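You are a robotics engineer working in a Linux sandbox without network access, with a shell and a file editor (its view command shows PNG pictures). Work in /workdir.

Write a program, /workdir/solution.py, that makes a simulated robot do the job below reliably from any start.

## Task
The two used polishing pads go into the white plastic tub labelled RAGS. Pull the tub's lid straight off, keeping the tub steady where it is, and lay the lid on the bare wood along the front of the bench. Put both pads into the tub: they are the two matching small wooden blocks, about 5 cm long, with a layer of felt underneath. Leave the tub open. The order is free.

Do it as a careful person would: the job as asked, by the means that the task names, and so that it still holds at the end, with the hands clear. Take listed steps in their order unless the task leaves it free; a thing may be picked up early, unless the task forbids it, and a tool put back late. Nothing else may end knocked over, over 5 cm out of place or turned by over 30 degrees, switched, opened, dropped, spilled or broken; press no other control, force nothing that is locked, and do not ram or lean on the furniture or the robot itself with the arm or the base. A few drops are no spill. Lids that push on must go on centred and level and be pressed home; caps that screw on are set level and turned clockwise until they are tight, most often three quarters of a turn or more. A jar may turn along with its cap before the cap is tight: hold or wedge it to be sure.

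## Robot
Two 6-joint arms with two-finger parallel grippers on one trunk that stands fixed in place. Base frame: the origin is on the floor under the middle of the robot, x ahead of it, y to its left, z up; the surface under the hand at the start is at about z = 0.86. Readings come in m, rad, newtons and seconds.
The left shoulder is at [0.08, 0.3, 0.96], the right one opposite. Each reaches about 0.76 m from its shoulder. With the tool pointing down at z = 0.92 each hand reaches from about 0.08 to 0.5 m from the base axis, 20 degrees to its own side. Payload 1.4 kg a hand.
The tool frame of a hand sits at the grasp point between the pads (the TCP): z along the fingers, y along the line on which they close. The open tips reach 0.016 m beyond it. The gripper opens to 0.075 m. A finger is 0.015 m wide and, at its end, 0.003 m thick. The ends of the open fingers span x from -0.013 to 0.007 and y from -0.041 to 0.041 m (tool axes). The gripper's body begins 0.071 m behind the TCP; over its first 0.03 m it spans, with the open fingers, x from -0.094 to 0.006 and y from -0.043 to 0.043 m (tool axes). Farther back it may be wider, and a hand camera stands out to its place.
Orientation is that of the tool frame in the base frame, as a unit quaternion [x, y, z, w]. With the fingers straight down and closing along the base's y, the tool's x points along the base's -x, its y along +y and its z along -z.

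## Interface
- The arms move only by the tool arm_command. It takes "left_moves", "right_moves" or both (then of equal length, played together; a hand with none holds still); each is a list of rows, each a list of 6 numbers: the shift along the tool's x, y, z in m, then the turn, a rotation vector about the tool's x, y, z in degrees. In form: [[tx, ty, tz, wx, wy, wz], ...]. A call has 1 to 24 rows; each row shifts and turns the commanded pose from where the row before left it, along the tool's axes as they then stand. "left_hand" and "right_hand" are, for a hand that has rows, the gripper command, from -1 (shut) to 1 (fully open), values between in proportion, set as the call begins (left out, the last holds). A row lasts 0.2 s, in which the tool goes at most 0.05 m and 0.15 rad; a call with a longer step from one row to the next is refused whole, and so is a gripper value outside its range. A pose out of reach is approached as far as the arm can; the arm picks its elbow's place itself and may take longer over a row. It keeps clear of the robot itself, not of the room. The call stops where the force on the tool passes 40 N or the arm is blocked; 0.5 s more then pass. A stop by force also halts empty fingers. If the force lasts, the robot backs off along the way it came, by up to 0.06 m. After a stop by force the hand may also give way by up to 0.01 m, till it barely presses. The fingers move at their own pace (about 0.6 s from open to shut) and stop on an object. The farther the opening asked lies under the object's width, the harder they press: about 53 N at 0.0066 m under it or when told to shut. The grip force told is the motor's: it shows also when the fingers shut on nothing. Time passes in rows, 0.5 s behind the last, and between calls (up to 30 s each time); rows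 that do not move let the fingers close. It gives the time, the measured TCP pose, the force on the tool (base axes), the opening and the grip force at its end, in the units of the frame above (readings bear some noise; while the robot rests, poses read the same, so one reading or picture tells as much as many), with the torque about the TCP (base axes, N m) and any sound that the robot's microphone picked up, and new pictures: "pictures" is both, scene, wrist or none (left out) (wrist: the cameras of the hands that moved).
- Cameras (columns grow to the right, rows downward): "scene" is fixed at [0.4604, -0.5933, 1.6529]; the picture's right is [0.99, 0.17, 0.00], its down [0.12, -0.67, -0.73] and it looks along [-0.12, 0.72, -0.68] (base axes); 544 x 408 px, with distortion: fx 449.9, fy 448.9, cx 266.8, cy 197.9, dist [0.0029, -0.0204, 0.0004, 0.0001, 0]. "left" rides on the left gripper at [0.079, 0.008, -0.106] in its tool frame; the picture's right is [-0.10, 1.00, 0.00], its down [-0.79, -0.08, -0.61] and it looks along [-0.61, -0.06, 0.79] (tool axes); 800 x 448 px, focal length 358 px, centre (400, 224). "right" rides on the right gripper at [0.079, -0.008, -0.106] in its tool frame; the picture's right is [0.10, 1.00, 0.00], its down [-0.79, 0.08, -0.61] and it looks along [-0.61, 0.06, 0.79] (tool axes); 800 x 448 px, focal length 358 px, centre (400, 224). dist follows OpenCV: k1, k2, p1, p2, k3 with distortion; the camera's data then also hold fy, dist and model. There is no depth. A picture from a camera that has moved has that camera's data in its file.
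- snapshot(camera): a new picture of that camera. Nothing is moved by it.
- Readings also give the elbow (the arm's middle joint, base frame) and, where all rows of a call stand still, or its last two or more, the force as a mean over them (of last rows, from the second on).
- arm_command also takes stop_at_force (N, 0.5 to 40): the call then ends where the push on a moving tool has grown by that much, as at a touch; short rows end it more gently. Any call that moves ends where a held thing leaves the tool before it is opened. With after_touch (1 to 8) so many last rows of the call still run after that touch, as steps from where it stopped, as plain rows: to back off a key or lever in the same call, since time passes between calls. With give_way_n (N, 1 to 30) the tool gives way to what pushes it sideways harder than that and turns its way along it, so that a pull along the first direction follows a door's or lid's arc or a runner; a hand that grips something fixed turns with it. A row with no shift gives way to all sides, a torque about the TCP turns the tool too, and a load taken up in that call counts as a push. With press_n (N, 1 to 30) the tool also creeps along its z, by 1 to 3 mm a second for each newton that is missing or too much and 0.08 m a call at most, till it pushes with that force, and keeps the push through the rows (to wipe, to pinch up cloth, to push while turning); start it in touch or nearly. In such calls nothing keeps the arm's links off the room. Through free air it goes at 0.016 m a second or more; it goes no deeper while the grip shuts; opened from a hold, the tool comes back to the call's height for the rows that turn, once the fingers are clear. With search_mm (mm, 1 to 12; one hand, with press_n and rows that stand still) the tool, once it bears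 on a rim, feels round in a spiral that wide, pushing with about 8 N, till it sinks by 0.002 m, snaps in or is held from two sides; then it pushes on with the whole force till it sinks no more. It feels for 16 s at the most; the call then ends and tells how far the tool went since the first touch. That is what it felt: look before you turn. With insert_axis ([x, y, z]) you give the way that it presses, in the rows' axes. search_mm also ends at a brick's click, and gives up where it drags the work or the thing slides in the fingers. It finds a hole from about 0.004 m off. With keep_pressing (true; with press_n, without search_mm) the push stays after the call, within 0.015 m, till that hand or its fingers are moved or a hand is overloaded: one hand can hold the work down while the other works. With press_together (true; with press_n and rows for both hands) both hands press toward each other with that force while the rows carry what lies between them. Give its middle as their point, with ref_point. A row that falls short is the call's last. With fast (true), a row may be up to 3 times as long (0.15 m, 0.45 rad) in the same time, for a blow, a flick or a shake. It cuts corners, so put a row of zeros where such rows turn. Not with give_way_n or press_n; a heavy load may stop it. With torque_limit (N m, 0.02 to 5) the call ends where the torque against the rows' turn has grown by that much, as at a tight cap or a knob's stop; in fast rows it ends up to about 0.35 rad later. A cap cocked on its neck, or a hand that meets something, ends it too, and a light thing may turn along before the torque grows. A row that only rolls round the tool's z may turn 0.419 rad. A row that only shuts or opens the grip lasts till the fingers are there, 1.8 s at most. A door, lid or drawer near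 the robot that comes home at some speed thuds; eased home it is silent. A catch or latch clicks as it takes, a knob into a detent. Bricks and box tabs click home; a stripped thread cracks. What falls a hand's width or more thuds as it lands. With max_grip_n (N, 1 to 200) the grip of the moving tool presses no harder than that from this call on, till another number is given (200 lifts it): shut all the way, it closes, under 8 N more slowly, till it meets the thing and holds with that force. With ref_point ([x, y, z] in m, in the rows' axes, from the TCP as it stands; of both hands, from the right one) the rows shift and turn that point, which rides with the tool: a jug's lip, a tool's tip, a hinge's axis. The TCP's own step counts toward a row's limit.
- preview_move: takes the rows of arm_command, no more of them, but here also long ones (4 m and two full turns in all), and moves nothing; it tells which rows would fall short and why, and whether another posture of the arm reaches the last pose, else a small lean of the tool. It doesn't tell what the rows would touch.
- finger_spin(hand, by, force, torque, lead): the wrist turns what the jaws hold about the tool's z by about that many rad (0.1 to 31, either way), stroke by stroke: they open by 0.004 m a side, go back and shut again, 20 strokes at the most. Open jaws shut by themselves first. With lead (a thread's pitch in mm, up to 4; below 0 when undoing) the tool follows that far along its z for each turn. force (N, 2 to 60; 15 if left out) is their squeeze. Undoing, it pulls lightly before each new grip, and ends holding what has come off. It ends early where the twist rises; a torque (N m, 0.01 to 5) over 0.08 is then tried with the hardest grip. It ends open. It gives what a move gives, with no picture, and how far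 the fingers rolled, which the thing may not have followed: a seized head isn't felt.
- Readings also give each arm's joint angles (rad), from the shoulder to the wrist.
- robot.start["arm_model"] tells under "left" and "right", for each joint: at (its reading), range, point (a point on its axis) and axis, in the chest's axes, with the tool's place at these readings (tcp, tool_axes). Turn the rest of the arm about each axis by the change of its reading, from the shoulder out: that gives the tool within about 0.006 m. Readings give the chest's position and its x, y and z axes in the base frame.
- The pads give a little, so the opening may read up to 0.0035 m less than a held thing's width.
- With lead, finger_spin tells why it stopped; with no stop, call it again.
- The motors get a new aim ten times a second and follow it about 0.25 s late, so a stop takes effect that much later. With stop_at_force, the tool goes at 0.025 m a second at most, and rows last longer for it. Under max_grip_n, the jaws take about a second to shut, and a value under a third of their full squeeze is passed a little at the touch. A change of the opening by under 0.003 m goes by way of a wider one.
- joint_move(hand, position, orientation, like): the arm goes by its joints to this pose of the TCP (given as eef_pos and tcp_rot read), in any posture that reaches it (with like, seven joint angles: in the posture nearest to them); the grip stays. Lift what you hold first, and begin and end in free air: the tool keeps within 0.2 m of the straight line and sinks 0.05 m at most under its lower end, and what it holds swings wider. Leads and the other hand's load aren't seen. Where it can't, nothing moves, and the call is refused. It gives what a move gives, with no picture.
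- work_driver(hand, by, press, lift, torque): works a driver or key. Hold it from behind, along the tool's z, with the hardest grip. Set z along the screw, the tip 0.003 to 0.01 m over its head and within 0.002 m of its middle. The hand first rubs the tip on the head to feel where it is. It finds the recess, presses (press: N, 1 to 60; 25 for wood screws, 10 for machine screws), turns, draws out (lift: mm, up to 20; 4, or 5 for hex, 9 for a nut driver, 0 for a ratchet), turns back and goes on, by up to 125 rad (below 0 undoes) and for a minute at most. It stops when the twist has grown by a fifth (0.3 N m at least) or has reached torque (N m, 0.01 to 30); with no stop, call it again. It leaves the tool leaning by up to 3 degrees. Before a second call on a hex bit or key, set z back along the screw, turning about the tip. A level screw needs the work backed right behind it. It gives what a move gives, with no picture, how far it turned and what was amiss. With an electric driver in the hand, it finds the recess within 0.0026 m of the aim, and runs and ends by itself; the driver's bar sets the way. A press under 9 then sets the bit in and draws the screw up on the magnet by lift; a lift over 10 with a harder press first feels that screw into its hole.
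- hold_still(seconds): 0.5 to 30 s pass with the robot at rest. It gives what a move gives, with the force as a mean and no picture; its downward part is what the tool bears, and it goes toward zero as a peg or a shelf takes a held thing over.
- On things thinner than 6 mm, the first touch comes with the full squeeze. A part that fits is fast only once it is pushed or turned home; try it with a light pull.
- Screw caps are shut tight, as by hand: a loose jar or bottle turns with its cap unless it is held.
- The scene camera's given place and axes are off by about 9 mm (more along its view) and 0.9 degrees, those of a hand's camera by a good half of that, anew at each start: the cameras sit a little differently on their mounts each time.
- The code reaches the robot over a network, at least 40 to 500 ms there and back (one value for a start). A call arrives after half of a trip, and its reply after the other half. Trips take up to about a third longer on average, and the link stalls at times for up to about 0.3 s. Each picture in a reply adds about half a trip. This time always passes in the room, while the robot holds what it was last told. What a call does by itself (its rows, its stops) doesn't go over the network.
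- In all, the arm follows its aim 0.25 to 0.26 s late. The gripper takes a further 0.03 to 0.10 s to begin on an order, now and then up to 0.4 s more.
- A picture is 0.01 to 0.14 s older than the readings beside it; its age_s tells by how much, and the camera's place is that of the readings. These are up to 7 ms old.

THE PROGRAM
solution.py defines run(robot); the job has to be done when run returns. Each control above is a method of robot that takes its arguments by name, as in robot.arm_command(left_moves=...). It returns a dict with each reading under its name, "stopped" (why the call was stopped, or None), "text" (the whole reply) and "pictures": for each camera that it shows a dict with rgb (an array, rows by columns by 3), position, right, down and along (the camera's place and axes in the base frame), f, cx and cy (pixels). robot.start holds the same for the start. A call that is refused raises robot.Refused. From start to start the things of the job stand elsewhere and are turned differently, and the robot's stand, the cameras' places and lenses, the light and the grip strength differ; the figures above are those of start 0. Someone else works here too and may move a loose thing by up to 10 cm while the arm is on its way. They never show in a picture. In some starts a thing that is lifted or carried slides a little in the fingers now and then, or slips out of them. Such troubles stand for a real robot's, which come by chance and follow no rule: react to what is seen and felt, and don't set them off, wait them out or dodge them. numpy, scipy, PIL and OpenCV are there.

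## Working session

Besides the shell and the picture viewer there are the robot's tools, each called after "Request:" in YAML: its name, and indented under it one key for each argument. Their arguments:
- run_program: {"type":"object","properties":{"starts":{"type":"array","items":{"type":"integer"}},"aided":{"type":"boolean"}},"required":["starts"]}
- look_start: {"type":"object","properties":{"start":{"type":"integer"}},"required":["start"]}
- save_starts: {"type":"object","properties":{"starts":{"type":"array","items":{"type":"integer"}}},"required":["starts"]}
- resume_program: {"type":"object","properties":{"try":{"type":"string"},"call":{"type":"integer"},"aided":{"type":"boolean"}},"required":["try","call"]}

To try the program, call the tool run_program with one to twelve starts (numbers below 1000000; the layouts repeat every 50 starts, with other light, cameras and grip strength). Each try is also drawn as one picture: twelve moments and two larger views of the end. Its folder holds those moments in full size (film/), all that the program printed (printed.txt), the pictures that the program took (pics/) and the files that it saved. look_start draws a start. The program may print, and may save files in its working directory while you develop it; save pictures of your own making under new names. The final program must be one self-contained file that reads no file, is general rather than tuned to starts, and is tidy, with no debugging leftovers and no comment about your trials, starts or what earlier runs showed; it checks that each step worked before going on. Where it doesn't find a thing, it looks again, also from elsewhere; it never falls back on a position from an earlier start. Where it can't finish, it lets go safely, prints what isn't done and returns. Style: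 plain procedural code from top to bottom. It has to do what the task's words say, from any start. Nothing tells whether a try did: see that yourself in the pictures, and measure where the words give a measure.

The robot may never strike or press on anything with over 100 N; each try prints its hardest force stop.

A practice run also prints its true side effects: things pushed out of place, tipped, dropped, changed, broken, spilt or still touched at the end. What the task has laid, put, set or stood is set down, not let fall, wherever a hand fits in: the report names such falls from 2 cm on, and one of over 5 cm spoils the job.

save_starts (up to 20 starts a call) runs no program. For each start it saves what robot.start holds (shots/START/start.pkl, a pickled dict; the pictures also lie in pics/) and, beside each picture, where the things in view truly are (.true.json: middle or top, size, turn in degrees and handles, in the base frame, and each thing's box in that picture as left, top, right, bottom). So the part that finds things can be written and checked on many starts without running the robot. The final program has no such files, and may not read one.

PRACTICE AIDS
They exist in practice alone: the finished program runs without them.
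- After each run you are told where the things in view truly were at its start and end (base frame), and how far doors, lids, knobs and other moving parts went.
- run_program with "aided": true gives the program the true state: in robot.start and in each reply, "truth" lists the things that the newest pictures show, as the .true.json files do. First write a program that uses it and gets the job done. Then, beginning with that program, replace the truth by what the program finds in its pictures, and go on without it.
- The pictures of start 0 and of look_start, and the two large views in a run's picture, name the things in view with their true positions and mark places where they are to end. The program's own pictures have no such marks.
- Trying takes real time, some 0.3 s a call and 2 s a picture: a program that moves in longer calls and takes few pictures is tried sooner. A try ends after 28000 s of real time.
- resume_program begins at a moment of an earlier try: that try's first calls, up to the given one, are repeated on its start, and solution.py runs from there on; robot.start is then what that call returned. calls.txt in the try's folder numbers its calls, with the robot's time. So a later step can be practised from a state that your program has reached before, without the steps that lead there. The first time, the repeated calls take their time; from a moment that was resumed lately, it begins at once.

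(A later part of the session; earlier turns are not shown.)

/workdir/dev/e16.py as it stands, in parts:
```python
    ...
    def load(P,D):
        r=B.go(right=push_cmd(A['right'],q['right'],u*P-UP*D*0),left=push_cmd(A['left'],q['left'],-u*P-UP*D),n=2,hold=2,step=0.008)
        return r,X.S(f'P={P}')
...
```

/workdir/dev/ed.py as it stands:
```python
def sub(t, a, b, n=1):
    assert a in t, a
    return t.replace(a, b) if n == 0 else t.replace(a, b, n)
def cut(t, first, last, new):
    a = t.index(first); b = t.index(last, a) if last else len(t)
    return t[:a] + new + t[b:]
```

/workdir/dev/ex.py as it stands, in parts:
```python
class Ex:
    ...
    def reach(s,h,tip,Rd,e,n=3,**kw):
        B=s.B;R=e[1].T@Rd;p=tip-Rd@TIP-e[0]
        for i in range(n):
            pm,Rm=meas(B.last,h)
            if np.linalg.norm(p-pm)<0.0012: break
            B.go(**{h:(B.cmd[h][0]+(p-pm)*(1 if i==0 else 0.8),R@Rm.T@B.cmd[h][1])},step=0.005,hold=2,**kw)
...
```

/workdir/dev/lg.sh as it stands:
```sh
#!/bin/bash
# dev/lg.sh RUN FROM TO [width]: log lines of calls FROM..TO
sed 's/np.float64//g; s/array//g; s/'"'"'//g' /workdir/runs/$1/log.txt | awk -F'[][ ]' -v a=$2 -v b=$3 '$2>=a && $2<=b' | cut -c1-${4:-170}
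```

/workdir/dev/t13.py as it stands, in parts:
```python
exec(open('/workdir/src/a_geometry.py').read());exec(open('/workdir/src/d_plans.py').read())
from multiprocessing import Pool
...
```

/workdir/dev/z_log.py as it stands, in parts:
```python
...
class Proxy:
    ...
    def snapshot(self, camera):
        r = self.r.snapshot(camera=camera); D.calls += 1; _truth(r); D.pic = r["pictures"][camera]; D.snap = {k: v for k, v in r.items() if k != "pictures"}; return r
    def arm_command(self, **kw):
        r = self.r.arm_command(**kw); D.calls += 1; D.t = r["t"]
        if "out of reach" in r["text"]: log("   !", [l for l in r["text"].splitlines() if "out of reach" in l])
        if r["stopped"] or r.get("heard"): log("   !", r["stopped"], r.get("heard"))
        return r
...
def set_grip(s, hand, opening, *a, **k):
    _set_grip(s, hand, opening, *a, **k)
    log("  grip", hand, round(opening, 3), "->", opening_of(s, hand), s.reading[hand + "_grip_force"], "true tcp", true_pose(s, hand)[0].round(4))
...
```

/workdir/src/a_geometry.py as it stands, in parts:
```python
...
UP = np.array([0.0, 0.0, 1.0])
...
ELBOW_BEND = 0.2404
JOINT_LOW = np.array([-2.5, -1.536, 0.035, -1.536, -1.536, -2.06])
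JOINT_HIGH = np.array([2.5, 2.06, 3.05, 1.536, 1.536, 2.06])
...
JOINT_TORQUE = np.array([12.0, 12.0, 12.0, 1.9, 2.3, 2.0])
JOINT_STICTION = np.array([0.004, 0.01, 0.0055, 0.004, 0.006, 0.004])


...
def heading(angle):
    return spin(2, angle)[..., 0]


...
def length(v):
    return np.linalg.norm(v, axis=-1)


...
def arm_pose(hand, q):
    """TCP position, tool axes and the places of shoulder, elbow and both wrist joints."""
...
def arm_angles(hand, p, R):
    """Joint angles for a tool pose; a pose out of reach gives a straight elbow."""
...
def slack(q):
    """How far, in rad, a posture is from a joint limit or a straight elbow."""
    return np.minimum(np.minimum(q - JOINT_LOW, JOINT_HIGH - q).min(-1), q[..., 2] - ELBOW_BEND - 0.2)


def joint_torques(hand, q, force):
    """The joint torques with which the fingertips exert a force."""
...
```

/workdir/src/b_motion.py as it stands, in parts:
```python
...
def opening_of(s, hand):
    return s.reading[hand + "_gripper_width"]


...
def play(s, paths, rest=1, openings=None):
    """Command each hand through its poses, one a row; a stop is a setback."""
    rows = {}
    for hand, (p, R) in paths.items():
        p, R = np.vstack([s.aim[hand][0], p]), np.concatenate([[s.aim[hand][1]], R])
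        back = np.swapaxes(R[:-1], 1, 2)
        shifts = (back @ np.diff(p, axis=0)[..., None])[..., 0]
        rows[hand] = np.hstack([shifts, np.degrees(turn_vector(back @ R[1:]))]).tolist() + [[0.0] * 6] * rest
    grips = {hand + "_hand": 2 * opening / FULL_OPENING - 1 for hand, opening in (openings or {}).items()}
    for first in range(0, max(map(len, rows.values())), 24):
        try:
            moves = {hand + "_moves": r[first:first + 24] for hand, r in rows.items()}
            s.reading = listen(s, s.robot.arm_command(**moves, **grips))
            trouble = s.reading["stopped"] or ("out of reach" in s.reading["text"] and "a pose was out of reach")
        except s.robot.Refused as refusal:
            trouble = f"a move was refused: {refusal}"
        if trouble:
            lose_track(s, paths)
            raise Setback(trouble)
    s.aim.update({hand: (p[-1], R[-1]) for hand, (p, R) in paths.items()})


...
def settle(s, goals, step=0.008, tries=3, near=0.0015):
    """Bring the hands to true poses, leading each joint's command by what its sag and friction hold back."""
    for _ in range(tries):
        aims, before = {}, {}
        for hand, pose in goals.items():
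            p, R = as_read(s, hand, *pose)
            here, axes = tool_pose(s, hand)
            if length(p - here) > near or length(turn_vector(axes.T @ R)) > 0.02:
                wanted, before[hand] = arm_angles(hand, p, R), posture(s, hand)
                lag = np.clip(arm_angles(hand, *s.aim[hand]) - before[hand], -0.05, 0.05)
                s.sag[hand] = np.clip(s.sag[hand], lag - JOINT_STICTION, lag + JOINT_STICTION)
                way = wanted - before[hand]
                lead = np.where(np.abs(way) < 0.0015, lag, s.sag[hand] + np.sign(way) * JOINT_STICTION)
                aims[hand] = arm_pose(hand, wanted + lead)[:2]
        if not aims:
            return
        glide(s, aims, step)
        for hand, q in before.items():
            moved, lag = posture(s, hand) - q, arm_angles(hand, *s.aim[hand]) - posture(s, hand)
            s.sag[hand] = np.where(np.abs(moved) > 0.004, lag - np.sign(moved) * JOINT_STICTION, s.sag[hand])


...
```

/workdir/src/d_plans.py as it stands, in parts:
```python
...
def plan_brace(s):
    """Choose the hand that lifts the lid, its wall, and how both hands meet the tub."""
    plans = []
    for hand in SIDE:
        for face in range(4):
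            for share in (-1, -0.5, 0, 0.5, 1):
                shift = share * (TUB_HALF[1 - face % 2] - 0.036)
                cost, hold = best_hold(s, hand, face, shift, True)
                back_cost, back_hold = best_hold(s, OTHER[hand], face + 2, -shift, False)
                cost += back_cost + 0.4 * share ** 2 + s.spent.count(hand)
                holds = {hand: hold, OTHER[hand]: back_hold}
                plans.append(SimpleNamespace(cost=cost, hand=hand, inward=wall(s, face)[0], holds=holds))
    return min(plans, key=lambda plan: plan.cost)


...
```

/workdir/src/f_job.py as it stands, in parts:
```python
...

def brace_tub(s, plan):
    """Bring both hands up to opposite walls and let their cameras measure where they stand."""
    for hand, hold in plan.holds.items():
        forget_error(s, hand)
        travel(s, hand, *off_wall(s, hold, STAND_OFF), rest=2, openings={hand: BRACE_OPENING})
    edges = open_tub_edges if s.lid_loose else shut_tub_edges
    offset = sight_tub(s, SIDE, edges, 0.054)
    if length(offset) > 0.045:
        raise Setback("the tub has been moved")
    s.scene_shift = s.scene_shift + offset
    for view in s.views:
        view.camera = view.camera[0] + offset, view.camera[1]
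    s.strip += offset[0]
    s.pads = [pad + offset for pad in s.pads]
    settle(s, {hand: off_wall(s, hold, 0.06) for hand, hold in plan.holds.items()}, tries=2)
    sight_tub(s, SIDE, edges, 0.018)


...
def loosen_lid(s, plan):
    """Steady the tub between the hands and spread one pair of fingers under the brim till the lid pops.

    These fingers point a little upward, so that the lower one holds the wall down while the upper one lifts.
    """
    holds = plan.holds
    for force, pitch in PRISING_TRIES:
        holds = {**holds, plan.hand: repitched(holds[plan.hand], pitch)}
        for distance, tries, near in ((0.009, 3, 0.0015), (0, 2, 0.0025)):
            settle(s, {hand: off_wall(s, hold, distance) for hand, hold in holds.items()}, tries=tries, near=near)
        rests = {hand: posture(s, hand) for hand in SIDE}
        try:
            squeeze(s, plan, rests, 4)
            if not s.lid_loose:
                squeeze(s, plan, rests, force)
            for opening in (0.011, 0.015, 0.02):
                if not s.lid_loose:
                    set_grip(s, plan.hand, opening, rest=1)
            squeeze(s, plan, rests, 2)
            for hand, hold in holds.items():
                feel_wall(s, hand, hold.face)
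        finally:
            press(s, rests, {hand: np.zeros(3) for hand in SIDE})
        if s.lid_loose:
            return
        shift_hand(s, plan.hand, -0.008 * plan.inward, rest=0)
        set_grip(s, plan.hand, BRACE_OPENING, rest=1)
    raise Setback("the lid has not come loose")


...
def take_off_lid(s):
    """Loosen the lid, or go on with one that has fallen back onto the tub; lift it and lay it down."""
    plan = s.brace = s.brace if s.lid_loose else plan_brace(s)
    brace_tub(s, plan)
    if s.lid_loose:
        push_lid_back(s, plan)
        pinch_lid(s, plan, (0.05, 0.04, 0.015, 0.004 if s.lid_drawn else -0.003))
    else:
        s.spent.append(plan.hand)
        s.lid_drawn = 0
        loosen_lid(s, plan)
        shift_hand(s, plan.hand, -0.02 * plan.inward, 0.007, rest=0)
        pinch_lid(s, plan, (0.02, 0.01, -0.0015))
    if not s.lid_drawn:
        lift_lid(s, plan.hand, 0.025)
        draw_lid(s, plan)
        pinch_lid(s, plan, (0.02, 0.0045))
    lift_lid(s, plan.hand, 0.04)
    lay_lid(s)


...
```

```bash
cd /workdir; sed -n 1,30p dev/off.py; cat > dev/t46.py <<'E'
import pickle, numpy as np
exec(open('dev/off.py').read())
st = pickle.load(open('shots/5/start.pkl','rb'))
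for j in st['arm_model']['right']['joints'] if 'joints' in st['arm_model']['right'] else st['arm_model']['right']: print(j)
E
python3 dev/t46.py; ls runs/045_start5; grep -n "" runs/045_start5/moves.txt | sed -n 1,14p | cut -c1-250
```

```text
import glob,pickle,json,time,os,sys
for f in sorted(glob.glob('/workdir/src/[a-y]_*.py')): exec(compile(open(f).read(),f,'exec'))
from PIL import Image
np.set_printoptions(precision=3,suppress=True,linewidth=170)
def shot(n):
    st=pickle.load(open(f'/workdir/shots/{n}/start.pkl','rb'));T={}
    for c in ['scene','left','right']:
        for t in json.load(open(f'/workdir/shots/{n}/pics/000_{c}.true.json'))['things']: T.setdefault(t['name'],t)
    return st,{k:np.r_[v['centre'][:2],np.radians(v['yaw'])] for k,v in T.items() if 'yaw' in v and 'centre' in v}
def overlay(pic,view,fits,edges,k=1):
    im=pic['rgb'].copy();m=view.hidden>0;im[m]=(im[m]*0.7+[0,0,50]).astype(np.uint8);im=cv2.resize(im,None,fx=k,fy=k,interpolation=cv2.INTER_CUBIC)
    for i,cam in enumerate(fits):
        if not isinstance(cam,tuple): cam=camera_at(view,cam)
        for u in project(view,edges(cam[0])[0],cam): cv2.circle(im,tuple(int(round((v+0.5)*k-0.5)) for v in np.clip(u,-999,9999)),1 if k>1 or im.shape[1]>600 else 0,[(0,255,0),(0,255,255),(255,0,255)][min(i,2)],-1)
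    return im
def grid(ims,cols,out='/workdir/m.png'):
    ims=list(ims);h=max(i.shape[0] for i in ims);w=max(i.shape[1] for i in ims)
    W=np.zeros((h*((len(ims)+cols-1)//cols),w*cols,3),np.uint8)
    for k,i in enumerate(ims): W[h*(k//cols):h*(k//cols)+i.shape[0],w*(k%cols):w*(k%cols)+i.shape[1]]=i
    Image.fromarray(W).save(out)
def diff(a,b): return np.r_[(a[:2]-b[:2])*1000,np.degrees(wrap(a[2]-b[2],np.pi))].round(0)
def load_view(path):
    d=pickle.load(open(path,'rb'));s=SimpleNamespace(**d['s'])
    s.robot=SimpleNamespace(snapshot=lambda camera:{'pictures':{camera:d['pic']}})
    T={k:np.r_[v['centre'][:2],np.radians(v['yaw'])] for k,v in d['truth'].items() if 'yaw' in v and 'centre' in v}
    return s,take_view(s,d['camera'],d['target']),d,T
at
range
point
axis
slides
tcp
tool_axes
calls.txt
film
film.png
log.txt
moves.txt
pics
printed.txt
s10_look_for_tub.pkl
s14_look_over_bench.pkl
s16_brace_tub.pkl
s18_look_for_tub.pkl
s22_look_over_bench.pkl
s24_brace_tub.pkl
s26_look_for_tub.pkl
s2_look_for_tub.pkl
s30_look_over_bench.pkl
s32_brace_tub.pkl
s5_look_over_bench.pkl
s7_brace_tub.pkl
solution.py
v01.pkl
v02.pkl
v03.pkl
v03.png
v04.pkl
v05.pkl
v05.png
v06.pkl
v07.pkl
v07.png
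v08.pkl
v09.pkl
v09.png
1:2 - left 3 0 0.00037 0.4628 1.62819 1.04459 -0.00598 0.00639 0.00037 0.4628 1.62819 1.04459 -0.00598 0.00639 0.00037 0.4403 1.55935 1.13593 -0.00598 0.00639 -0.00052 0.45276 1.56786 1.13295 -0.00803 0.00543
2:2 - right 3 0 -0.00539 0.4661 1.62705 1.0404 0.00796 -0.00342 -0.00539 0.4661 1.62705 1.0404 0.00796 -0.00342 -0.00539 0.44339 1.55855 1.13162 0.00796 -0.00342 -0.00486 0.45732 1.56238 1.13185 0.00804 -0.00282
3:3 look_for_tub left 9 1 0.00037 0.4403 1.55935 1.13593 -0.00598 0.00639 -0.00052 0.45276 1.56786 1.13295 -0.00803 0.00543 0.63593 -0.50855 1.95221 1.08151 0.07891 0.1108 0.62672 -0.5002 1.9349 1.09326 0.06468 0.10354
4:3 look_for_tub right 0 1 -0.00539 0.44339 1.55855 1.13162 0.00796 -0.00342 -0.00486 0.45732 1.56238 1.13185 0.00804 -0.00282 -0.00539 0.44339 1.55855 1.13162 0.00796 -0.00342 -0.00539 0.45602 1.56312 1.13042 0.00803 -0.00335
5:4 look_for_tub left 0 1 0.63593 -0.50855 1.95221 1.08151 0.07891 0.1108 0.62672 -0.5002 1.9349 1.09326 0.06468 0.10354 0.63593 -0.50855 1.95221 1.08151 0.07891 0.1108 0.62822 -0.49831 1.93339 1.09542 0.06667 0.1045
6:4 look_for_tub right 9 1 -0.00539 0.44339 1.55855 1.13162 0.00796 -0.00342 -0.00539 0.45602 1.56312 1.13042 0.00803 -0.00335 -0.63593 -0.50855 1.95221 1.08151 -0.07891 -0.1108 -0.63719 -0.502 1.94602 1.08759 -0.07972 -0.11601
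7:6 look_over_bench left 0 2 0.63593 -0.50855 1.95221 1.08151 0.07891 0.1108 0.62822 -0.49831 1.93339 1.09542 0.06667 0.1045 0.63593 -0.50855 1.95221 1.08151 0.07891 0.1108 0.62857 -0.49887 1.9345 1.09489 0.06687 0.10479
8:6 look_over_bench right 11 2 -0.63593 -0.50855 1.95221 1.08151 -0.07891 -0.1108 -0.63719 -0.502 1.94602 1.08759 -0.07972 -0.11601 0.62017 -0.35584 1.74085 1.27594 0.2089 0.37855 0.6149 -0.35667 1.74458 1.27209 0.20082 0.37475
9:11 look_for_tub left 0 0 0.63593 -0.50855 1.95221 1.08151 0.07891 0.1108 0.62865 -0.50085 1.93754 1.09383 0.06692 0.10486 0.63593 -0.50855 1.95221 1.08151 0.07891 0.1108 0.62913 -0.50077 1.93793 1.09339 0.06719 0.10525
10:11 look_for_tub right 5 0 0.19239 0.75466 1.87536 -1.5249 -1.18746 1.95585 0.19239 0.75466 1.87536 -1.5249 -1.18746 1.95585 0.19239 0.60346 1.84104 -1.33937 -1.18746 1.95585 0.19081 0.63005 1.85207 -1.34888 -1.18776 1.963
11:12 look_for_tub left 0 1 0.63593 -0.50855 1.95221 1.08151 0.07891 0.1108 0.62913 -0.50077 1.93793 1.09339 0.06719 0.10525 0.63593 -0.50855 1.95221 1.08151 0.07891 0.1108 0.62871 -0.49914 1.93699 1.09507 0.06638 0.1057
12:12 look_for_tub right 21 1 0.19239 0.60346 1.84104 -1.33937 -1.18746 1.95585 0.19081 0.63005 1.85207 -1.34888 -1.18776 1.963 -0.74045 -0.49181 1.94857 1.09376 -0.23007 -0.13363 -0.72033 -0.45584 1.91858 1.08516 -0.21966 -0.12721
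13:15 look_over_bench left 0 2 0.63593 -0.50855 1.95221 1.08151 0.07891 0.1108 0.62865 -0.49957 1.93738 1.09459 0.06565 0.10328 0.63593 -0.50855 1.95221 1.08151 0.07891 0.1108 0.62944 -0.50039 1.93824 1.09451 0.06671 0.10578
14:15 look_over_bench right 11 2 -0.63593 -0.50855 1.95221 1.08151 -0.07891 -0.1108 -0.64425 -0.50023 1.94263 1.08243 -0.09293 -0.11345 0.57338 -0.45015 1.83265 1.17509 0.1401 0.36464 0.57284 -0.4577 1.84401 1.16919 0.13767 0.36148
```

```bash
cd /workdir; cat dev/t45.py; python3 dev/t45.py 'runs/04[45]*' | head -60; python3 - <<'E'
import pickle
print({tuple(round(v,3) for v in pickle.load(open(f'/workdir/shots/{n}/start.pkl','rb'))['chest position']) for n in range(30)})
st=pickle.load(open(f'/workdir/shots/5/start.pkl','rb'))
print(st['arm_model']['right']['range'], st['arm_model']['left']['range'])
E
```

```text
exec(open('/workdir/dev/off.py').read())
rows=[]
for r in sys.argv[1:]:
  for f in sorted(glob.glob(f'/workdir/runs/{r}/moves.txt')):
    for l in open(f):
        w=l.split(); v=np.array(w[5:],float).reshape(4,6)
        if w[3]=='0' or w[4]=='0' or w[1] in('loosen_lid',) or int(w[3])>12: continue
        p=arm_pose(w[2],v[3])[0]; J=arm_pose(w[2],v[3])[2]
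        rows.append((f.split('/')[3],w[2],v[3]-v[1],v[2]-v[3],length((J[3]-J[0])[:2]),length((J[3]-J[1])[:2]),v[3]))
for key in sorted({r[:2] for r in rows}):
    R=[r for r in rows if r[:2]==key]; out=[]
    if len(R)<15: continue
    for j in range(6):
        S=[r for r in R if abs(r[2][j])>0.008]
        A=np.array([[1,np.sign(r[2][j])] for r in S]); b=np.array([r[3][j] for r in S])
        c=np.linalg.lstsq(A,b,rcond=None)[0]; out.append(f"{c[0]*1000:5.1f}±{c[1]*1000:4.1f}({(b-A@c).std()*1000:.0f})")
    print(key,len(R),*out)
S=[r for r in rows if abs(r[2][1])>0.008]
for lo in np.arange(0.15,0.6,0.05):
    for sg in (1,-1):
        b=np.array([r[3][1] for r in S if lo<=r[4]<lo+0.05 and np.sign(r[2][1])==sg])
        if len(b): print(f"reach {lo:.2f} dir {sg} n {len(b)} lag {np.median(b)*1000:.1f} sd {b.std()*1000:.1f}")
{(0.0, 0.0, 0.96)}
[[-2.58309, 3.01942], [-1.53589, 2.05949], [0.0, 0.0], [0.03491, 3.05433], [-1.53589, 1.53589], [0.03491, 3.10669], [-2.05949, 2.05949]] [[-2.58309, 3.01942], [-1.53589, 2.05949], [0.0, 0.0], [0.03491, 3.05433], [-1.53589, 1.53589], [0.03491, 3.10669], [-2.05949, 2.05949]]
```

```bash
cd /workdir; cat > dev/t47.py <<'E'
exec(open('/workdir/dev/off.py').read())
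rows=[]
for r in sys.argv[1:]:
  for f in sorted(glob.glob(f'/workdir/runs/{r}/moves.txt')):
    for l in open(f):
        w=l.split(); v=np.array(w[5:],float).reshape(4,6)
        if w[3]=='0' or w[4]=='0' or w[1] in('loosen_lid',): continue
        p,R,J=arm_pose(w[2],v[3])
        tq=joint_torques(w[2],v[3],UP)
        rows.append(dict(key=(f.split('/')[3],w[2]),mv=v[3]-v[1],lag=v[2]-v[3],n=int(w[3]),rest=int(w[4]),J=J,p=p,R=R,q=v[3],stage=w[1]))
def lever(r,j):
    J=r['J'];az=heading(r['q'][0]);c=J[3]+r['R']@[0.03,0,0.05]
    return (c-J[[0,0,1,2,3,3][j]])@az
for j in range(6):
    S=[r for r in rows if abs(r['mv'][j])>0.006 and r['n']<=12]
    keys=sorted({r['key'] for r in S})
    L=np.array([lever(r,j) for r in S]);sg=np.array([np.sign(r['mv'][j]) for r in S]);b=np.array([r['lag'][j] for r in S])
    K=np.array([[r['key']==k for k in keys] for r in S],float)
    for name,A in (('const',np.c_[sg,K]),('lever',np.c_[sg,sg*np.abs(L),K]),('lever+sagL',np.c_[sg,sg*np.abs(L),K*L[:,None]]),('both',np.c_[sg,sg*np.abs(L),K*L[:,None],K])):
        w=np.ones(len(b))
        for _ in range(8):
            c=np.linalg.lstsq(A*w[:,None],b*w,rcond=None)[0];e=b-A@c;w=1/np.sqrt(1+(e/0.004)**2)
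        print(j,len(S),name,(c[:2]*1000).round(1),'mad',(np.median(np.abs(e))*1000).round(1),'sd',(e.std()*1000).round(1),'L',np.quantile(np.abs(L),[.05,.95]).round(2), 'sag', (c[2:2+len(keys)].mean()*1000).round(1),(c[2:2+len(keys)].std()*1000).round(1))
E
python3 dev/t47.py '03[78]*' '04*'
```

```text
0 580 const [ 3.5 -2.9] mad 2.6 sd 7.3 L [0.15 0.53] sag -1.0 3.0
0 580 lever [1.4 5.4] mad 2.4 sd 7.3 L [0.15 0.53] sag -0.9 3.1
0 580 lever+sagL [1.6 4.8] mad 2.5 sd 8.0 L [0.15 0.53] sag 0.6 9.5
0 580 both [2.6 2.2] mad 2.0 sd 6.3 L [0.15 0.53] sag 8.5 27.4
1 783 const [12.   9.3] mad 5.3 sd 10.4 L [0.15 0.55] sag 1.6 8.1
1 783 lever [ 0.7 29.4] mad 4.3 sd 9.6 L [0.15 0.55] sag 0.9 7.8
1 783 lever+sagL [ 1.  28.6] mad 4.3 sd 9.3 L [0.15 0.55] sag 1.6 19.0
1 783 both [ 1.1 28.3] mad 4.0 sd 9.2 L [0.15 0.55] sag -14.8 59.7
2 815 const [ 7.6 -2.3] mad 6.3 sd 14.5 L [0.25 0.35] sag -2.1 9.5
2 815 lever [6.8 2.6] mad 6.3 sd 14.5 L [0.25 0.35] sag -2.1 9.3
2 815 lever+sagL [6.  5.4] mad 6.3 sd 14.3 L [0.25 0.35] sag -7.8 34.0
2 815 both [ 0.6 23.8] mad 5.7 sd 13.2 L [0.25 0.35] sag -497.1 3401.8
3 864 const [5.7 1.4] mad 7.0 sd 13.1 L [0.02 0.12] sag -0.3 5.6
3 864 lever [  6.7 -16.2] mad 7.0 sd 13.1 L [0.02 0.12] sag -0.2 5.5
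3 864 lever+sagL [ 6.4 -8.3] mad 7.1 sd 12.9 L [0.02 0.12] sag -8.9 139.3
3 864 both [ 5.7 -1.6] mad 6.2 sd 12.3 L [0.02 0.12] sag 3.0 473.6
4 631 const [ 4.8 -0.5] mad 3.0 sd 7.3 L [0.   0.05] sag -0.1 3.7
4 631 lever [  4.9 -11.9] mad 3.0 sd 7.3 L [0.   0.05] sag -0.2 3.6
4 631 lever+sagL [ 4.5 11.9] mad 3.1 sd 7.8 L [0.   0.05] sag 124.0 406.9
4 631 both [4.7 0.7] mad 2.7 sd 7.3 L [0.   0.05] sag 29.1 264.5
5 686 const [ 3.7 -8.3] mad 4.2 sd 8.0 L [0.   0.05] sag 0.5 3.7
5 686 lever [ 3.5 10.6] mad 4.2 sd 8.0 L [0.   0.05] sag 0.3 4.0
5 686 lever+sagL [  4.  -50.7] mad 4.0 sd 7.4 L [0.   0.05] sag -6.4 385.2
5 686 both [  3.7 -49.8] mad 3.5 sd 7.1 L [0.   0.05] sag -70.7 382.5
```

```bash
cd /workdir; cat > /tmp/e.py <<'E'
exec(open('/workdir/dev/ed.py').read())
t=open('src/a_geometry.py').read()
t=sub(t,"JOINT_LOW = np.array([-2.5, -1.536, 0.035,","JOINT_LOW = np.array([-2.5, -1.536, ELBOW_BEND + 0.2,")
t=sub(t,"JOINT_STICTION = np.array([0.004, 0.01, 0.0055, 0.004, 0.006, 0.004])\n","")
t=sub(t,"""    return np.minimum(np.minimum(q - JOINT_LOW, JOINT_HIGH - q).min(-1), q[..., 2] - ELBOW_BEND - 0.2)
""","""    return np.minimum(q - JOINT_LOW, JOINT_HIGH - q).min(-1)


def within_reach(hand, p, R):
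    \"\"\"These poses, or the nearest ones that keep all joints off their limits.\"\"\"
    return arm_pose(hand, np.clip(arm_angles(hand, p, R), JOINT_LOW + 0.03, JOINT_HIGH - 0.03))[:2]


def stiction(hand, q):
    \"\"\"By how much, in rad, friction holds each joint back; in the shoulder it grows with the arm's reach.\"\"\"
    joints = arm_pose(hand, q)[2]
    return np.array([0.004, 0.027 * (length((joints[3] - joints[0])[:2]) + 0.04), 0.0065, 0.0045, 0.0055, 0.004])
""")
open('src/a_geometry.py','w').write(t)
t=open('src/b_motion.py').read()
t=sub(t,"""    rows = {}
    for hand, (p, R) in paths.items():""","""    paths = {hand: within_reach(hand, *path) for hand, path in paths.items()}
    rows = {}
    for hand, (p, R) in paths.items():""")
t=sub(t,"""                s.sag[hand] = np.clip(s.sag[hand], lag - JOINT_STICTION, lag + JOINT_STICTION)
                way = wanted - before[hand]
                lead = np.where(np.abs(way) < 0.0015, lag, s.sag[hand] + np.sign(way) * JOINT_STICTION)
""","""                way, friction = wanted - before[hand], stiction(hand, wanted)
                s.sag[hand] = np.clip(s.sag[hand], lag - friction, lag + friction)
                lead = np.where(np.abs(way) < 0.0015, lag, s.sag[hand] + np.sign(way) * friction)
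""")
t=sub(t,"lag - np.sign(moved) * JOINT_STICTION","lag - np.sign(moved) * stiction(hand, q)")
open('src/b_motion.py','w').write(t)
t=open('src/f_job.py').read()
t=sub(t,"""                    set_grip(s, plan.hand, opening, rest=1)
            squeeze""","""                    set_grip(s, plan.hand, opening, rest=1)
            if s.lid_loose:  # a lid that is only just out of its seat snaps back
                set_grip(s, plan.hand, opening_of(s, plan.hand) + 0.007, rest=1)
            squeeze""")
t=sub(t,"""    brace_tub(s, plan)
    if s.lid_loose:""","""    s.spent.append(plan.hand)
    brace_tub(s, plan)
    if s.lid_loose:""")
t=sub(t,"""        s.spent.append(plan.hand)
        s.lid_drawn = 0""","""        s.lid_drawn = 0""")
open('src/f_job.py','w').write(t)
t=open('src/d_plans.py').read()
t=sub(t,"+ s.spent.count(hand)","+ 0.7 * s.spent.count(hand)")
open('src/d_plans.py','w').write(t)
E
python3 /tmp/e.py; grep -n STICTION src/*.py; dev/build.sh dev/z_log.py
```

```text
1601 solution.py
```

Request:
run_program:
  starts: [5]
  aided: true

```text
start 5: the program ran to its end; ended at 213 s after 110 calls; force stops 0; side effects: none; picture: runs/046_start5/film.png
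truly, at the start (base frame, m): white tub middle [0.474, 0.119, 0.935], turned 94.0 degrees; bench front strip top [0.455, -0.65, 0.86], turned -90.0 degrees; felt oil pad middle [0.468, -0.272, 0.874], turned -156.0 degrees; felt wax pad middle [0.38, -0.024, 0.874], turned 99.0 degrees; white tub lid middle [0.474, 0.119, 1.014], turned 94.0 degrees; guitar bridge middle [0.645, -0.215, 0.869], turned -10.0 degrees; sanding block middle [0.665, 0.27, 0.878], turned -2.0 degrees; first new fret middle [0.617, 0.465, 0.894], slid to 0.0 (shut 0.0, open 0.002); oil dish middle [0.645, 0.18, 0.874], turned -90.0 degrees; second new fret middle [0.651, 0.465, 0.894], slid to 0.0 (shut 0.0, open 0.002); green buffing compound bar middle [0.703, -0.268, 0.871], turned -84.0 degrees; steel screw dish middle [0.645, -0.115, 0.872], turned -90.0 degrees; third new fret middle [0.683, 0.465, 0.894], slid to 0.0 (shut 0.0, open 0.002); practice fingerboard middle [0.695, 0.465, 0.875], turned -90.0 degrees; bone nut blank middle [0.685, 0.095, 0.866], turned -82.0 degrees; fret hammer middle [0.725, 0.375, 0.87], turned 0.0 degrees
truly, at the end (base frame, m): white tub middle [0.469, 0.116, 0.935], turned 97.0 degrees; bench front strip top [0.455, -0.65, 0.86], turned -90.0 degrees; felt oil pad middle [0.467, -0.27, 0.874], turned -162.0 degrees; felt wax pad middle [0.38, -0.024, 0.874], turned 99.0 degrees; first new fret middle [0.617, 0.465, 0.894], slid to 0.0 (shut 0.0, open 0.002); white tub lid middle [0.473, 0.059, 1.014], turned 107.0 degrees; second new fret middle [0.651, 0.465, 0.894], slid to 0.0 (shut 0.0, open 0.002)
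truly, parts that move: first new fret slides from 0 (shut) to 2 (open) mm: 0 at the start, 0 to 0 on the way, 0 at the end; second new fret slides from 0 (shut) to 2 (open) mm: 0 at the start, 0 to 0 on the way, 0 at the end; third new fret slides from 0 (shut) to 2 (open) mm: 0 at the start, 0 to 0 on the way, 0 at the end; low E tuning key turns from 0 (shut) to 360 (open) degrees: -0 at the start, -0 to -0 on the way, -0 at the end; A tuning key turns from 0 (shut) to 360 (open) degrees: -0 at the start, -0 to -0 on the way, -0 at the end; D tuning key turns from 0 (shut) to 360 (open) degrees: -0 at the start, -0 to -0 on the way, -0 at the end; high E tuning key turns from 0 (shut) to 360 (open) degrees: 0 at the start, 0 to 0 on the way, 0 at the end; pickup selector switch turns from -22 (shut) to 22 (open) degrees: -0 at the start, -0 to -0 on the way, -0 at the end
Setback: the right hand did not get hold of the lid.
Setback: a move was refused: row 23 steps farther than a row can; nothing moved.
Setback: the pad did not get into the tub's mouth.
Setback: the right camera does not show the tub where it was expected.
Setback: the right camera does not show the tub where it was expected.
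Setback: the right camera does not show the tub where it was expected.
Setback: the right camera does not show the tub where it was expected.
Not done: 2 of the two pads did not get into the tub.
```

```bash
cd /workdir; dev/lg.sh 046_start5 7 80 210
```

```text
[7 t=13]   v03 sight right shut_tub_edges score 0.55 h 0.221 at [0.488 0.12  1.618] vs truth [14.  1.] -1deg dz 2.0 tilt 7.9 (0.8s)
[7 t=13]   v03 pads 2: 0.45[ 11. -15.   4.] 0.38[ 15. -22.   1.] 0.24[  7. -21.  68.] 0.22FALSE[ 0.54 -0.01  1.41]
[7 t=13]   plan 0.38 right {right: (95, skew, -10, pitch, -0.06, roll, 1, shift, 0.0, half, 0.064), left: (-85, skew, 30, pitch, -0.0, roll, -1, shift, -0.0, half, 0.064)}
[7 t=13] brace_tub
[11 t=27]   v04 sight left shut_tub_edges score 0.62 h 0.132 at [0.475 0.118 1.647] vs truth [ 1. -1.] 0deg dz 0.3 tilt 1.2 (0.9s)
[12 t=27]   v05 sight right shut_tub_edges score 0.73 h 0.110 at [0.451 0.112 1.666] vs truth [-23.  -7.] 1deg dz -11.6 tilt 1.5 (1.1s)
[14 t=35]   settle 2 {right: ([-1., -0., -1.]), left: ([-0.,  1.,  1.])}
[15 t=35]   v06 sight left shut_tub_edges score 0.60 h 0.130 at [0.476 0.12  1.64 ] vs truth [2. 1.] -0deg dz -0.1 tilt 1.2 (0.5s)
[16 t=35]   v07 sight right shut_tub_edges score 0.64 h 0.134 at [0.451 0.115 1.674] vs truth [-23.  -4.] 2deg dz -15.3 tilt 1.9 (0.5s)
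[17 t=35]   after brace_tub ite tub:[0.474, 0.119, 0.935]y94t0 tub lid:[0.474, 0.119, 1.014]y94t0 oil pad:[0.468, -0.272, 0.874]y-156t0 wax pad:[0.38, -0.024, 0.874]y99t0 w [0.0036, 0.0032]
[17 t=35] loosen_lid
[20 t=42]   settle 3 {right: ([-0.,  1., -3.]), left: ([ 0., -0.,  0.])}
[21 t=44]   settle 1 {right: ([ 0., -1., -0.]), left: ([1., 1., 1.])}
[22 t=46]   press {left: ([-0.7, -0.6, -0.3]), right: ([-0.7,  1. ,  0.2])} {left: ([1., 4., 0.]), right: ([ 2., -3.,  0.])}
[23 t=48]   press {left: ([-1.2, -1.3, -0.7]), right: ([-1.4,  2.1,  0.3])} {left: ([-0.,  5., -1.]), right: ([ 3., -5.,  0.])}
[24 t=49]   grip right 0.011 -> 0.0112 0.1 true tcp [0.473 0.036 1.   ]
[25 t=50]   grip right 0.015 -> 0.0151 0.1 true tcp [0.473 0.036 1.   ]
[26 t=51]    ! None pop
[26 t=51]   grip right 0.02 -> 0.0201 0.0 true tcp [0.473 0.036 1.   ]
[27 t=53]   grip right 0.027 -> 0.0269 0.1 true tcp [0.472 0.036 1.001]
[28 t=55]   press {left: ([-0.4,  0. , -0.7]), right: ([-1.2, -0. ,  2.5])} {left: ([-0.,  3.,  1.]), right: ([-4., -4.,  1.])}
[29 t=57]   press {left: ([ 0.2,  1.6, -0.4]), right: ([-0.2, -1.1,  2.5])} {left: ([ 1., -0., -1.]), right: ([-3., -1.,  0.])}
[30 t=57]   after loosen_lid ite tub:[0.475, 0.123, 0.935]y94t0 tub lid:[0.475, 0.123, 1.017]y94t2 oil pad:[0.468, -0.272, 0.874]y-156t0 wax pad:[0.38, -0.024, 0.874]y99t0 w [0.0036, 0.027]
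[31 t=59] pinch_lid
[34 t=63]   settle 2 {right: ([ 1., -1.,  4.])}
[36 t=66]   settle 2 {right: ([ 1., -0., -0.])}
[37 t=68]   grip right 0 -> 0.0 42.0 true tcp [0.475 0.036 1.014]
[38 t=69]   grip right 0.026 -> 0.026 0.6 true tcp [0.474 0.037 1.015]
[38 t=69]   SETBACK in pinch_lid the right hand did not get hold of the lid
[39 t=69]   after pinch_lid ite tub:[0.476, 0.124, 0.935]y94t0 tub lid:[0.476, 0.117, 1.023]y94t8 oil pad:[0.468, -0.272, 0.874]y-156t0 wax pad:[0.38, -0.024, 0.874]y99t0 w [0.0036, 0.026]
[39 t=69] look_for_tub
[44 t=83]   v08 search shut_tub_edges [0.43, 0.36, 0.32] [0.463 0.121 1.652]
[44 t=83]   v08 search open_tub_edges [0.35, 0.32, 0.3] [0.465 0.119 1.674]
[44 t=83] look_over_bench
[44 t=83]   v08 search lid_edges [0.33, 0.33, 0.32] [ 0.626 -0.302  1.541]
[46 t=89]   v09 sight right shut_tub_edges score 0.38 h 0.222 at [0.498 0.141 1.585] vs truth [22. 17.] -3deg dz -12.2 tilt 4.6 (0.8s)
[46 t=89]   v09 search lid_edges [0.45, 0.41, 0.38] [0.568 0.555 3.083]
[46 t=89]   v09 pads 2: 0.45[-34. -11.  -0.] 0.44[-22. -11.  -3.] 0.23FALSE[ 0.5  -0.05  1.42] 0.22FALSE[ 0.55 -0.56 -0.15]
[48 t=95]   v10 sight right shut_tub_edges score 0.31 h 0.224 at [0.494 0.047 1.597] vs truth [ 18. -77.] -2deg dz -10.2 tilt 4.6 (0.6s)
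[48 t=95]   v10 search lid_edges [0.35, 0.3, 0.28] [ 0.556 -0.631  1.716]
[48 t=95]   v10 pads 2: 0.46[ 13. -28.  -2.] 0.39[ 18. -20.  -1.] 0.33[ 18. -23.  -5.] 0.23[  9. -33.  85.]
[51 t=103]   v11 sight left shut_tub_edges score 0.43 h 0.223 at [0.501 0.127 1.691] vs truth [25.  3.] 3deg dz 3.9 tilt 2.8 (1.1s)
[51 t=103]   v11 search lid_edges [0.49, 0.46, 0.38] [ 0.65  -0.649  1.613]
[51 t=103]   v11 pads 1: 0.50[-20. -14.  -2.] 0.47[-20. -14.  -5.] 0.23FALSE[0.6  0.27 1.05] 0.22FALSE[0.6  0.25 2.67]
[53 t=109]   v12 sight left shut_tub_edges score 0.43 h 0.210 at [0.488 0.13  1.644] vs truth [12.  6.] 0deg dz -6.9 tilt 1.3 (0.9s)
[53 t=109]   v12 search lid_edges [0.46, 0.46, 0.46] [0.602 0.253 1.534]
[53 t=109]   v12 pads 0: 0.29FALSE[0.59 0.47 2.51] 0.27FALSE[0.61 0.27 1.94] 0.25FALSE[0.59 0.27 2.09] 0.24FALSE[0.57 0.48 0.98]
[54 t=113]   v12 pads 2: 0.42[-7. -3.  9.] 0.36FALSE[0.61 0.26 1.53] 0.34[-9. -1. -8.] 0.32FALSE[ 0.61 -0.65  1.83]
[54 t=113] brace_tub
[54 t=113]   SETBACK in brace_tub a move was refused: row 23 steps farther than a row can; nothing moved
[55 t=113]   after brace_tub ite tub:[0.476, 0.124, 0.935]y94t0 tub lid:[0.474, 0.07, 1.014]y95t0 oil pad:[0.468, -0.272, 0.874]y-156t0 wax pad:[0.38, -0.024, 0.874]y99t0 w [0.0036, 0.0041]
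[55 t=113] look_for_tub
[56 t=115]   rebase right None
[57 t=115]   v13 search shut_tub_edges [0.44, 0.37, 0.32] [0.463 0.121 1.65 ]
[57 t=115]   v13 search open_tub_edges [0.35, 0.32, 0.29] [0.465 0.119 1.676]
[57 t=115] look_over_bench
[57 t=115]   v13 search lid_edges [0.34, 0.33, 0.33] [ 0.626 -0.302  1.543]
[59 t=121]   v14 sight right shut_tub_edges score 0.40 h 0.218 at [0.497 0.141 1.581] vs truth [21. 17.] -3deg dz -14.4 tilt 4.6 (0.8s)
[59 t=121]   v14 search lid_edges [0.44, 0.4, 0.39] [0.566 0.562 2.942]
[59 t=121]   v14 pads 2: 0.50[-37. -10.  -0.] 0.45[-22. -11.  -3.] 0.23FALSE[ 0.5  -0.    1.42] 0.22FALSE[ 0.54 -0.54 -0.14]
[61 t=127]   v15 sight right shut_tub_edges score 0.35 h 0.239 at [0.507 0.061 1.587] vs truth [ 31. -63.] -3deg dz 2.5 tilt 5.5 (0.7s)
[61 t=127]   v15 search lid_edges [0.36, 0.36, 0.34] [ 0.638 -0.566  1.613]
[61 t=127]   v15 pads 2: 0.45[ 12. -27.  -3.] 0.42[ 12. -20.  -1.] 0.34[ 17. -22.  -5.] 0.24[ 10. -29.  24.]
[64 t=135]   v16 sight left shut_tub_edges score 0.44 h 0.229 at [0.492 0.13  1.648] vs truth [16.  6.] 0deg dz 5.1 tilt 3.2 (1.1s)
[64 t=135]   v16 search lid_edges [0.42, 0.42, 0.41] [ 0.622 -0.416  1.596]
[64 t=135]   v16 pads 2: 0.49[-17.  -6.   3.] 0.45[-11.  -4.  -3.] 0.26FALSE[0.6  0.3  1.42] 0.24FALSE[0.59 0.28 1.2 ]
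[66 t=141]   v17 sight left shut_tub_edges score 0.43 h 0.210 at [0.489 0.128 1.656] vs truth [13.  4.] 1deg dz -7.4 tilt 1.5 (1.0s)
[66 t=141]   v17 search lid_edges [0.51, 0.46, 0.46] [0.605 0.261 1.539]
[66 t=141]   v17 pads 0: 0.33FALSE[0.63 0.25 2.88] 0.28FALSE[0.59 0.47 2.37] 0.27FALSE[0.58 0.47 0.98] 0.24FALSE[0.61 0.27 0.98]
[66 t=141] pick_pad
[66 t=141]   grasp left cost 6.51 az 5.25 pitch 0.65 w 0.052
[66 t=141]   grasp right cost 0.52 az 0.29 pitch 0.93 w 0.032
[66 t=141]   release left cost -0.02 depth 0.002 pitch 0.91
[66 t=141]   release right cost 0.03 depth 0.002 pitch 0.49
[69 t=148]   v18 pads 1: 0.44[-4. -5. -1.] 0.38[-6. -6. -3.] 0.23[-16.  23.  -4.] 0.22[ 2. 38. 76.]
[69 t=148]   v18 sight right pad_edges score 0.49 h 0.109 at [ 0.474 -0.276  0.393] vs truth [ 6. -4.] -1deg dz -1.1 tilt 7.6 (0.3s)
[69 t=148]   grasp right cost 0.00 az 0.39 pitch 1.13 w 0.032
[70 t=152]   settle 1 {right: ([-1.,  0., -1.])}
[71 t=152]   v19 sight right pad_edges score 0.45 h 0.067 at [ 0.471 -0.271  0.377] vs truth [3. 1.] -2deg dz -3.9 tilt 7.6 (0.3s)
[71 t=152]   grasp right cost 0.00 az 0.38 pitch 1.13 w 0.032
[72 t=154]   settle 1 {right: ([ 0.,  1., -1.])}
[73 t=156]   settle 1 {right: ([0., 1., 1.])}
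[74 t=158]   grip right 0 -> 0.0313 53.7 true tcp [ 0.469 -0.271  0.885]
[76 t=160]   after pick_pad ite tub:[0.476, 0.124, 0.935]y94t0 tub lid:[0.474, 0.07, 1.014]y95t0 oil pad:[0.446, -0.278, 0.914]y-156t2 wax pad:[0.38, -0.024, 0.874]y99t0 w [0.0036, 0.0313]
[76 t=160] stow_pad
[76 t=160]   release right cost -0.02 depth 0.002 pitch 0.77
[78 t=164]   v20 sight right open_tub_edges score 0.39 h 0.206 at [0.473 0.123 1.586] vs truth [-3. -1.] -3deg dz -11.0 tilt 6.9 (0.6s)
[78 t=164]   release right cost 0.02 depth 0.002 pitch 0.63
```

View /workdir/runs/046_start5/film.png

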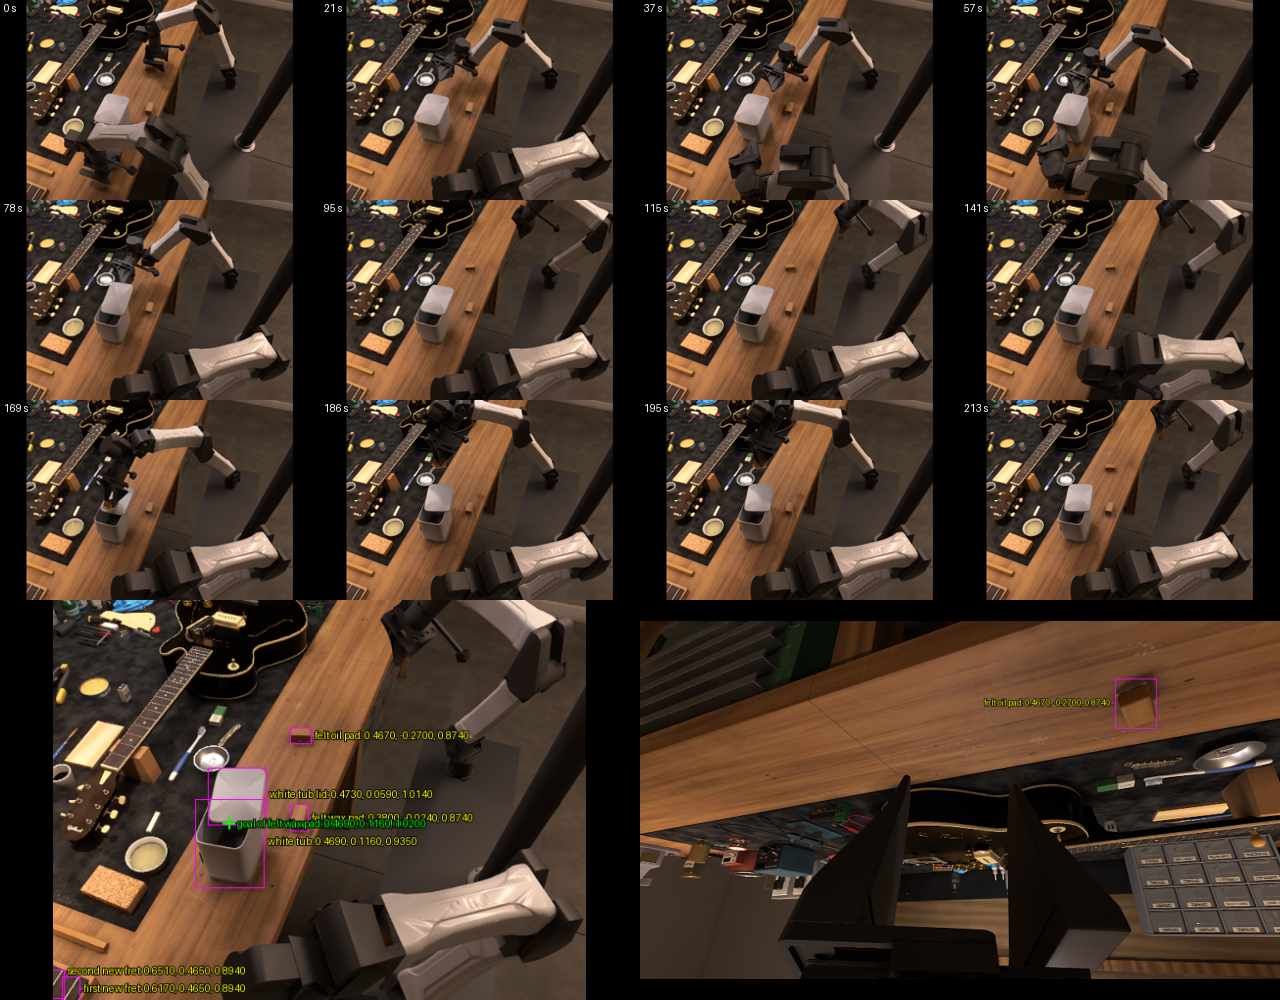

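```bash
cd /workdir; cat > solution.py <<'E'
Z=[[0.0]*6]
def show(robot,tag,r):
    t={x['name']:x for x in robot.snapshot(camera='scene')['truth']}
    print(tag,'t',round(r['t'],1),'heard',r.get('heard'),'w',r['right_gripper_width'],[(t[k]['centre'],t[k]['tilt'],t[k]['foot_top_z']) for k in ('white tub','white tub lid')])
def run(robot):
    g=lambda w:2*w/0.075-1
    show(robot,'hold',robot.arm_command(right_moves=Z*2))
    show(robot,'lower',robot.arm_command(right_moves=Z*3,right_hand=g(0.004)))
    show(robot,'wait',robot.hold_still(seconds=4))
    show(robot,'back',robot.arm_command(right_moves=[[0,0,-0.007,0,0,0]]*4+Z))
    show(robot,'wait',robot.hold_still(seconds=4))
E
```

```text
(no output)
```

Request:
resume_program:
  try: "046_start5"
  call: 29
  aided: true

```text
start 5: the program ran to its end; ended at 73 s after 10 calls; force stops 0; side effects: none; picture: runs/047_start5/film.png
truly, at the start (base frame, m): white tub middle [0.474, 0.119, 0.935], turned 94.0 degrees; bench front strip top [0.455, -0.65, 0.86], turned -90.0 degrees; felt oil pad middle [0.468, -0.272, 0.874], turned -156.0 degrees; felt wax pad middle [0.38, -0.024, 0.874], turned 99.0 degrees; white tub lid middle [0.474, 0.119, 1.014], turned 94.0 degrees; guitar bridge middle [0.645, -0.215, 0.869], turned -10.0 degrees; sanding block middle [0.665, 0.27, 0.878], turned -2.0 degrees; first new fret middle [0.617, 0.465, 0.894], slid to 0.0 (shut 0.0, open 0.002); oil dish middle [0.645, 0.18, 0.874], turned -90.0 degrees; second new fret middle [0.651, 0.465, 0.894], slid to 0.0 (shut 0.0, open 0.002); green buffing compound bar middle [0.703, -0.268, 0.871], turned -84.0 degrees; steel screw dish middle [0.645, -0.115, 0.872], turned -90.0 degrees; third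 new fret middle [0.683, 0.465, 0.894], slid to 0.0 (shut 0.0, open 0.002); practice fingerboard middle [0.695, 0.465, 0.875], turned -90.0 degrees; bone nut blank middle [0.685, 0.095, 0.866], turned -82.0 degrees; fret hammer middle [0.725, 0.375, 0.87], turned 0.0 degrees
truly, at the end (base frame, m): white tub middle [0.475, 0.123, 0.935], turned 94.0 degrees; felt wax pad middle [0.38, -0.024, 0.874], turned 99.0 degrees; white tub lid middle [0.475, 0.123, 1.015], turned 94.0 degrees; oil dish middle [0.645, 0.18, 0.874], turned -90.0 degrees; sanding block middle [0.665, 0.27, 0.878], turned -2.0 degrees; steel screw dish middle [0.645, -0.115, 0.872], turned -90.0 degrees; bone nut blank middle [0.685, 0.095, 0.866], turned -82.0 degrees; low E tuning key middle [0.749, 0.095, 0.922], turned to -0.0 degrees (shut 0.0, open 360.0); old toothbrush middle [0.715, -0.12, 0.871], turned -88.0 degrees; D tuning key middle [0.749, 0.165, 0.905], turned to -0.0 degrees (shut 0.0, open 360.0); A tuning key middle [0.749, 0.13, 0.914], turned to -0.0 degrees (shut 0.0, open 360.0); guitar bridge middle [0.645, -0.215, 0.869], turned -10.0 degrees; first new fret middle [0.617, 0.465, 0.894], slid to 0.0 (shut 0.0, open 0.002); cork neck rest middle [0.799, -0.025, 0.905], turned -90.0 degrees; second new fret middle [0.651, 0.465, 0.894], slid to 0.0 (shut 0.0, open 0.002); fret hammer middle [0.725, 0.375, 0.87], turned 0.0 degrees
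truly, parts that move: first new fret slides from 0 (shut) to 2 (open) mm: 0 at the start, 0 to 0 on the way, 0 at the end; second new fret slides from 0 (shut) to 2 (open) mm: 0 at the start, 0 to 0 on the way, 0 at the end; third new fret slides from 0 (shut) to 2 (open) mm: 0 at the start, 0 to 0 on the way, 0 at the end; low E tuning key turns from 0 (shut) to 360 (open) degrees: -0 at the start, -0 to -0 on the way, -0 at the end; A tuning key turns from 0 (shut) to 360 (open) degrees: -0 at the start, -0 to -0 on the way, -0 at the end; D tuning key turns from 0 (shut) to 360 (open) degrees: -0 at the start, -0 to -0 on the way, -0 at the end
hold t 58.0 heard None w 0.027 [([0.475, 0.123, 0.935], 0, [0.86, 1.01]), ([0.475, 0.123, 1.017], 2, [1.011, 1.024])]
lower t 60.0 heard None w 0.0041 [([0.475, 0.123, 0.935], 0, [0.86, 1.01]), ([0.475, 0.123, 1.015], 0, [1.011, 1.018])]
wait t 65.0 heard None w 0.0041 [([0.475, 0.123, 0.935], 0, [0.86, 1.01]), ([0.475, 0.123, 1.015], 0, [1.011, 1.018])]
back t 67.1 heard None w 0.0041 [([0.475, 0.123, 0.935], 0, [0.86, 1.01]), ([0.475, 0.123, 1.015], 0, [1.011, 1.018])]
wait t 72.1 heard None w 0.0041 [([0.475, 0.123, 0.935], 0, [0.86, 1.01]), ([0.475, 0.123, 1.015], 0, [1.011, 1.018])]
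```

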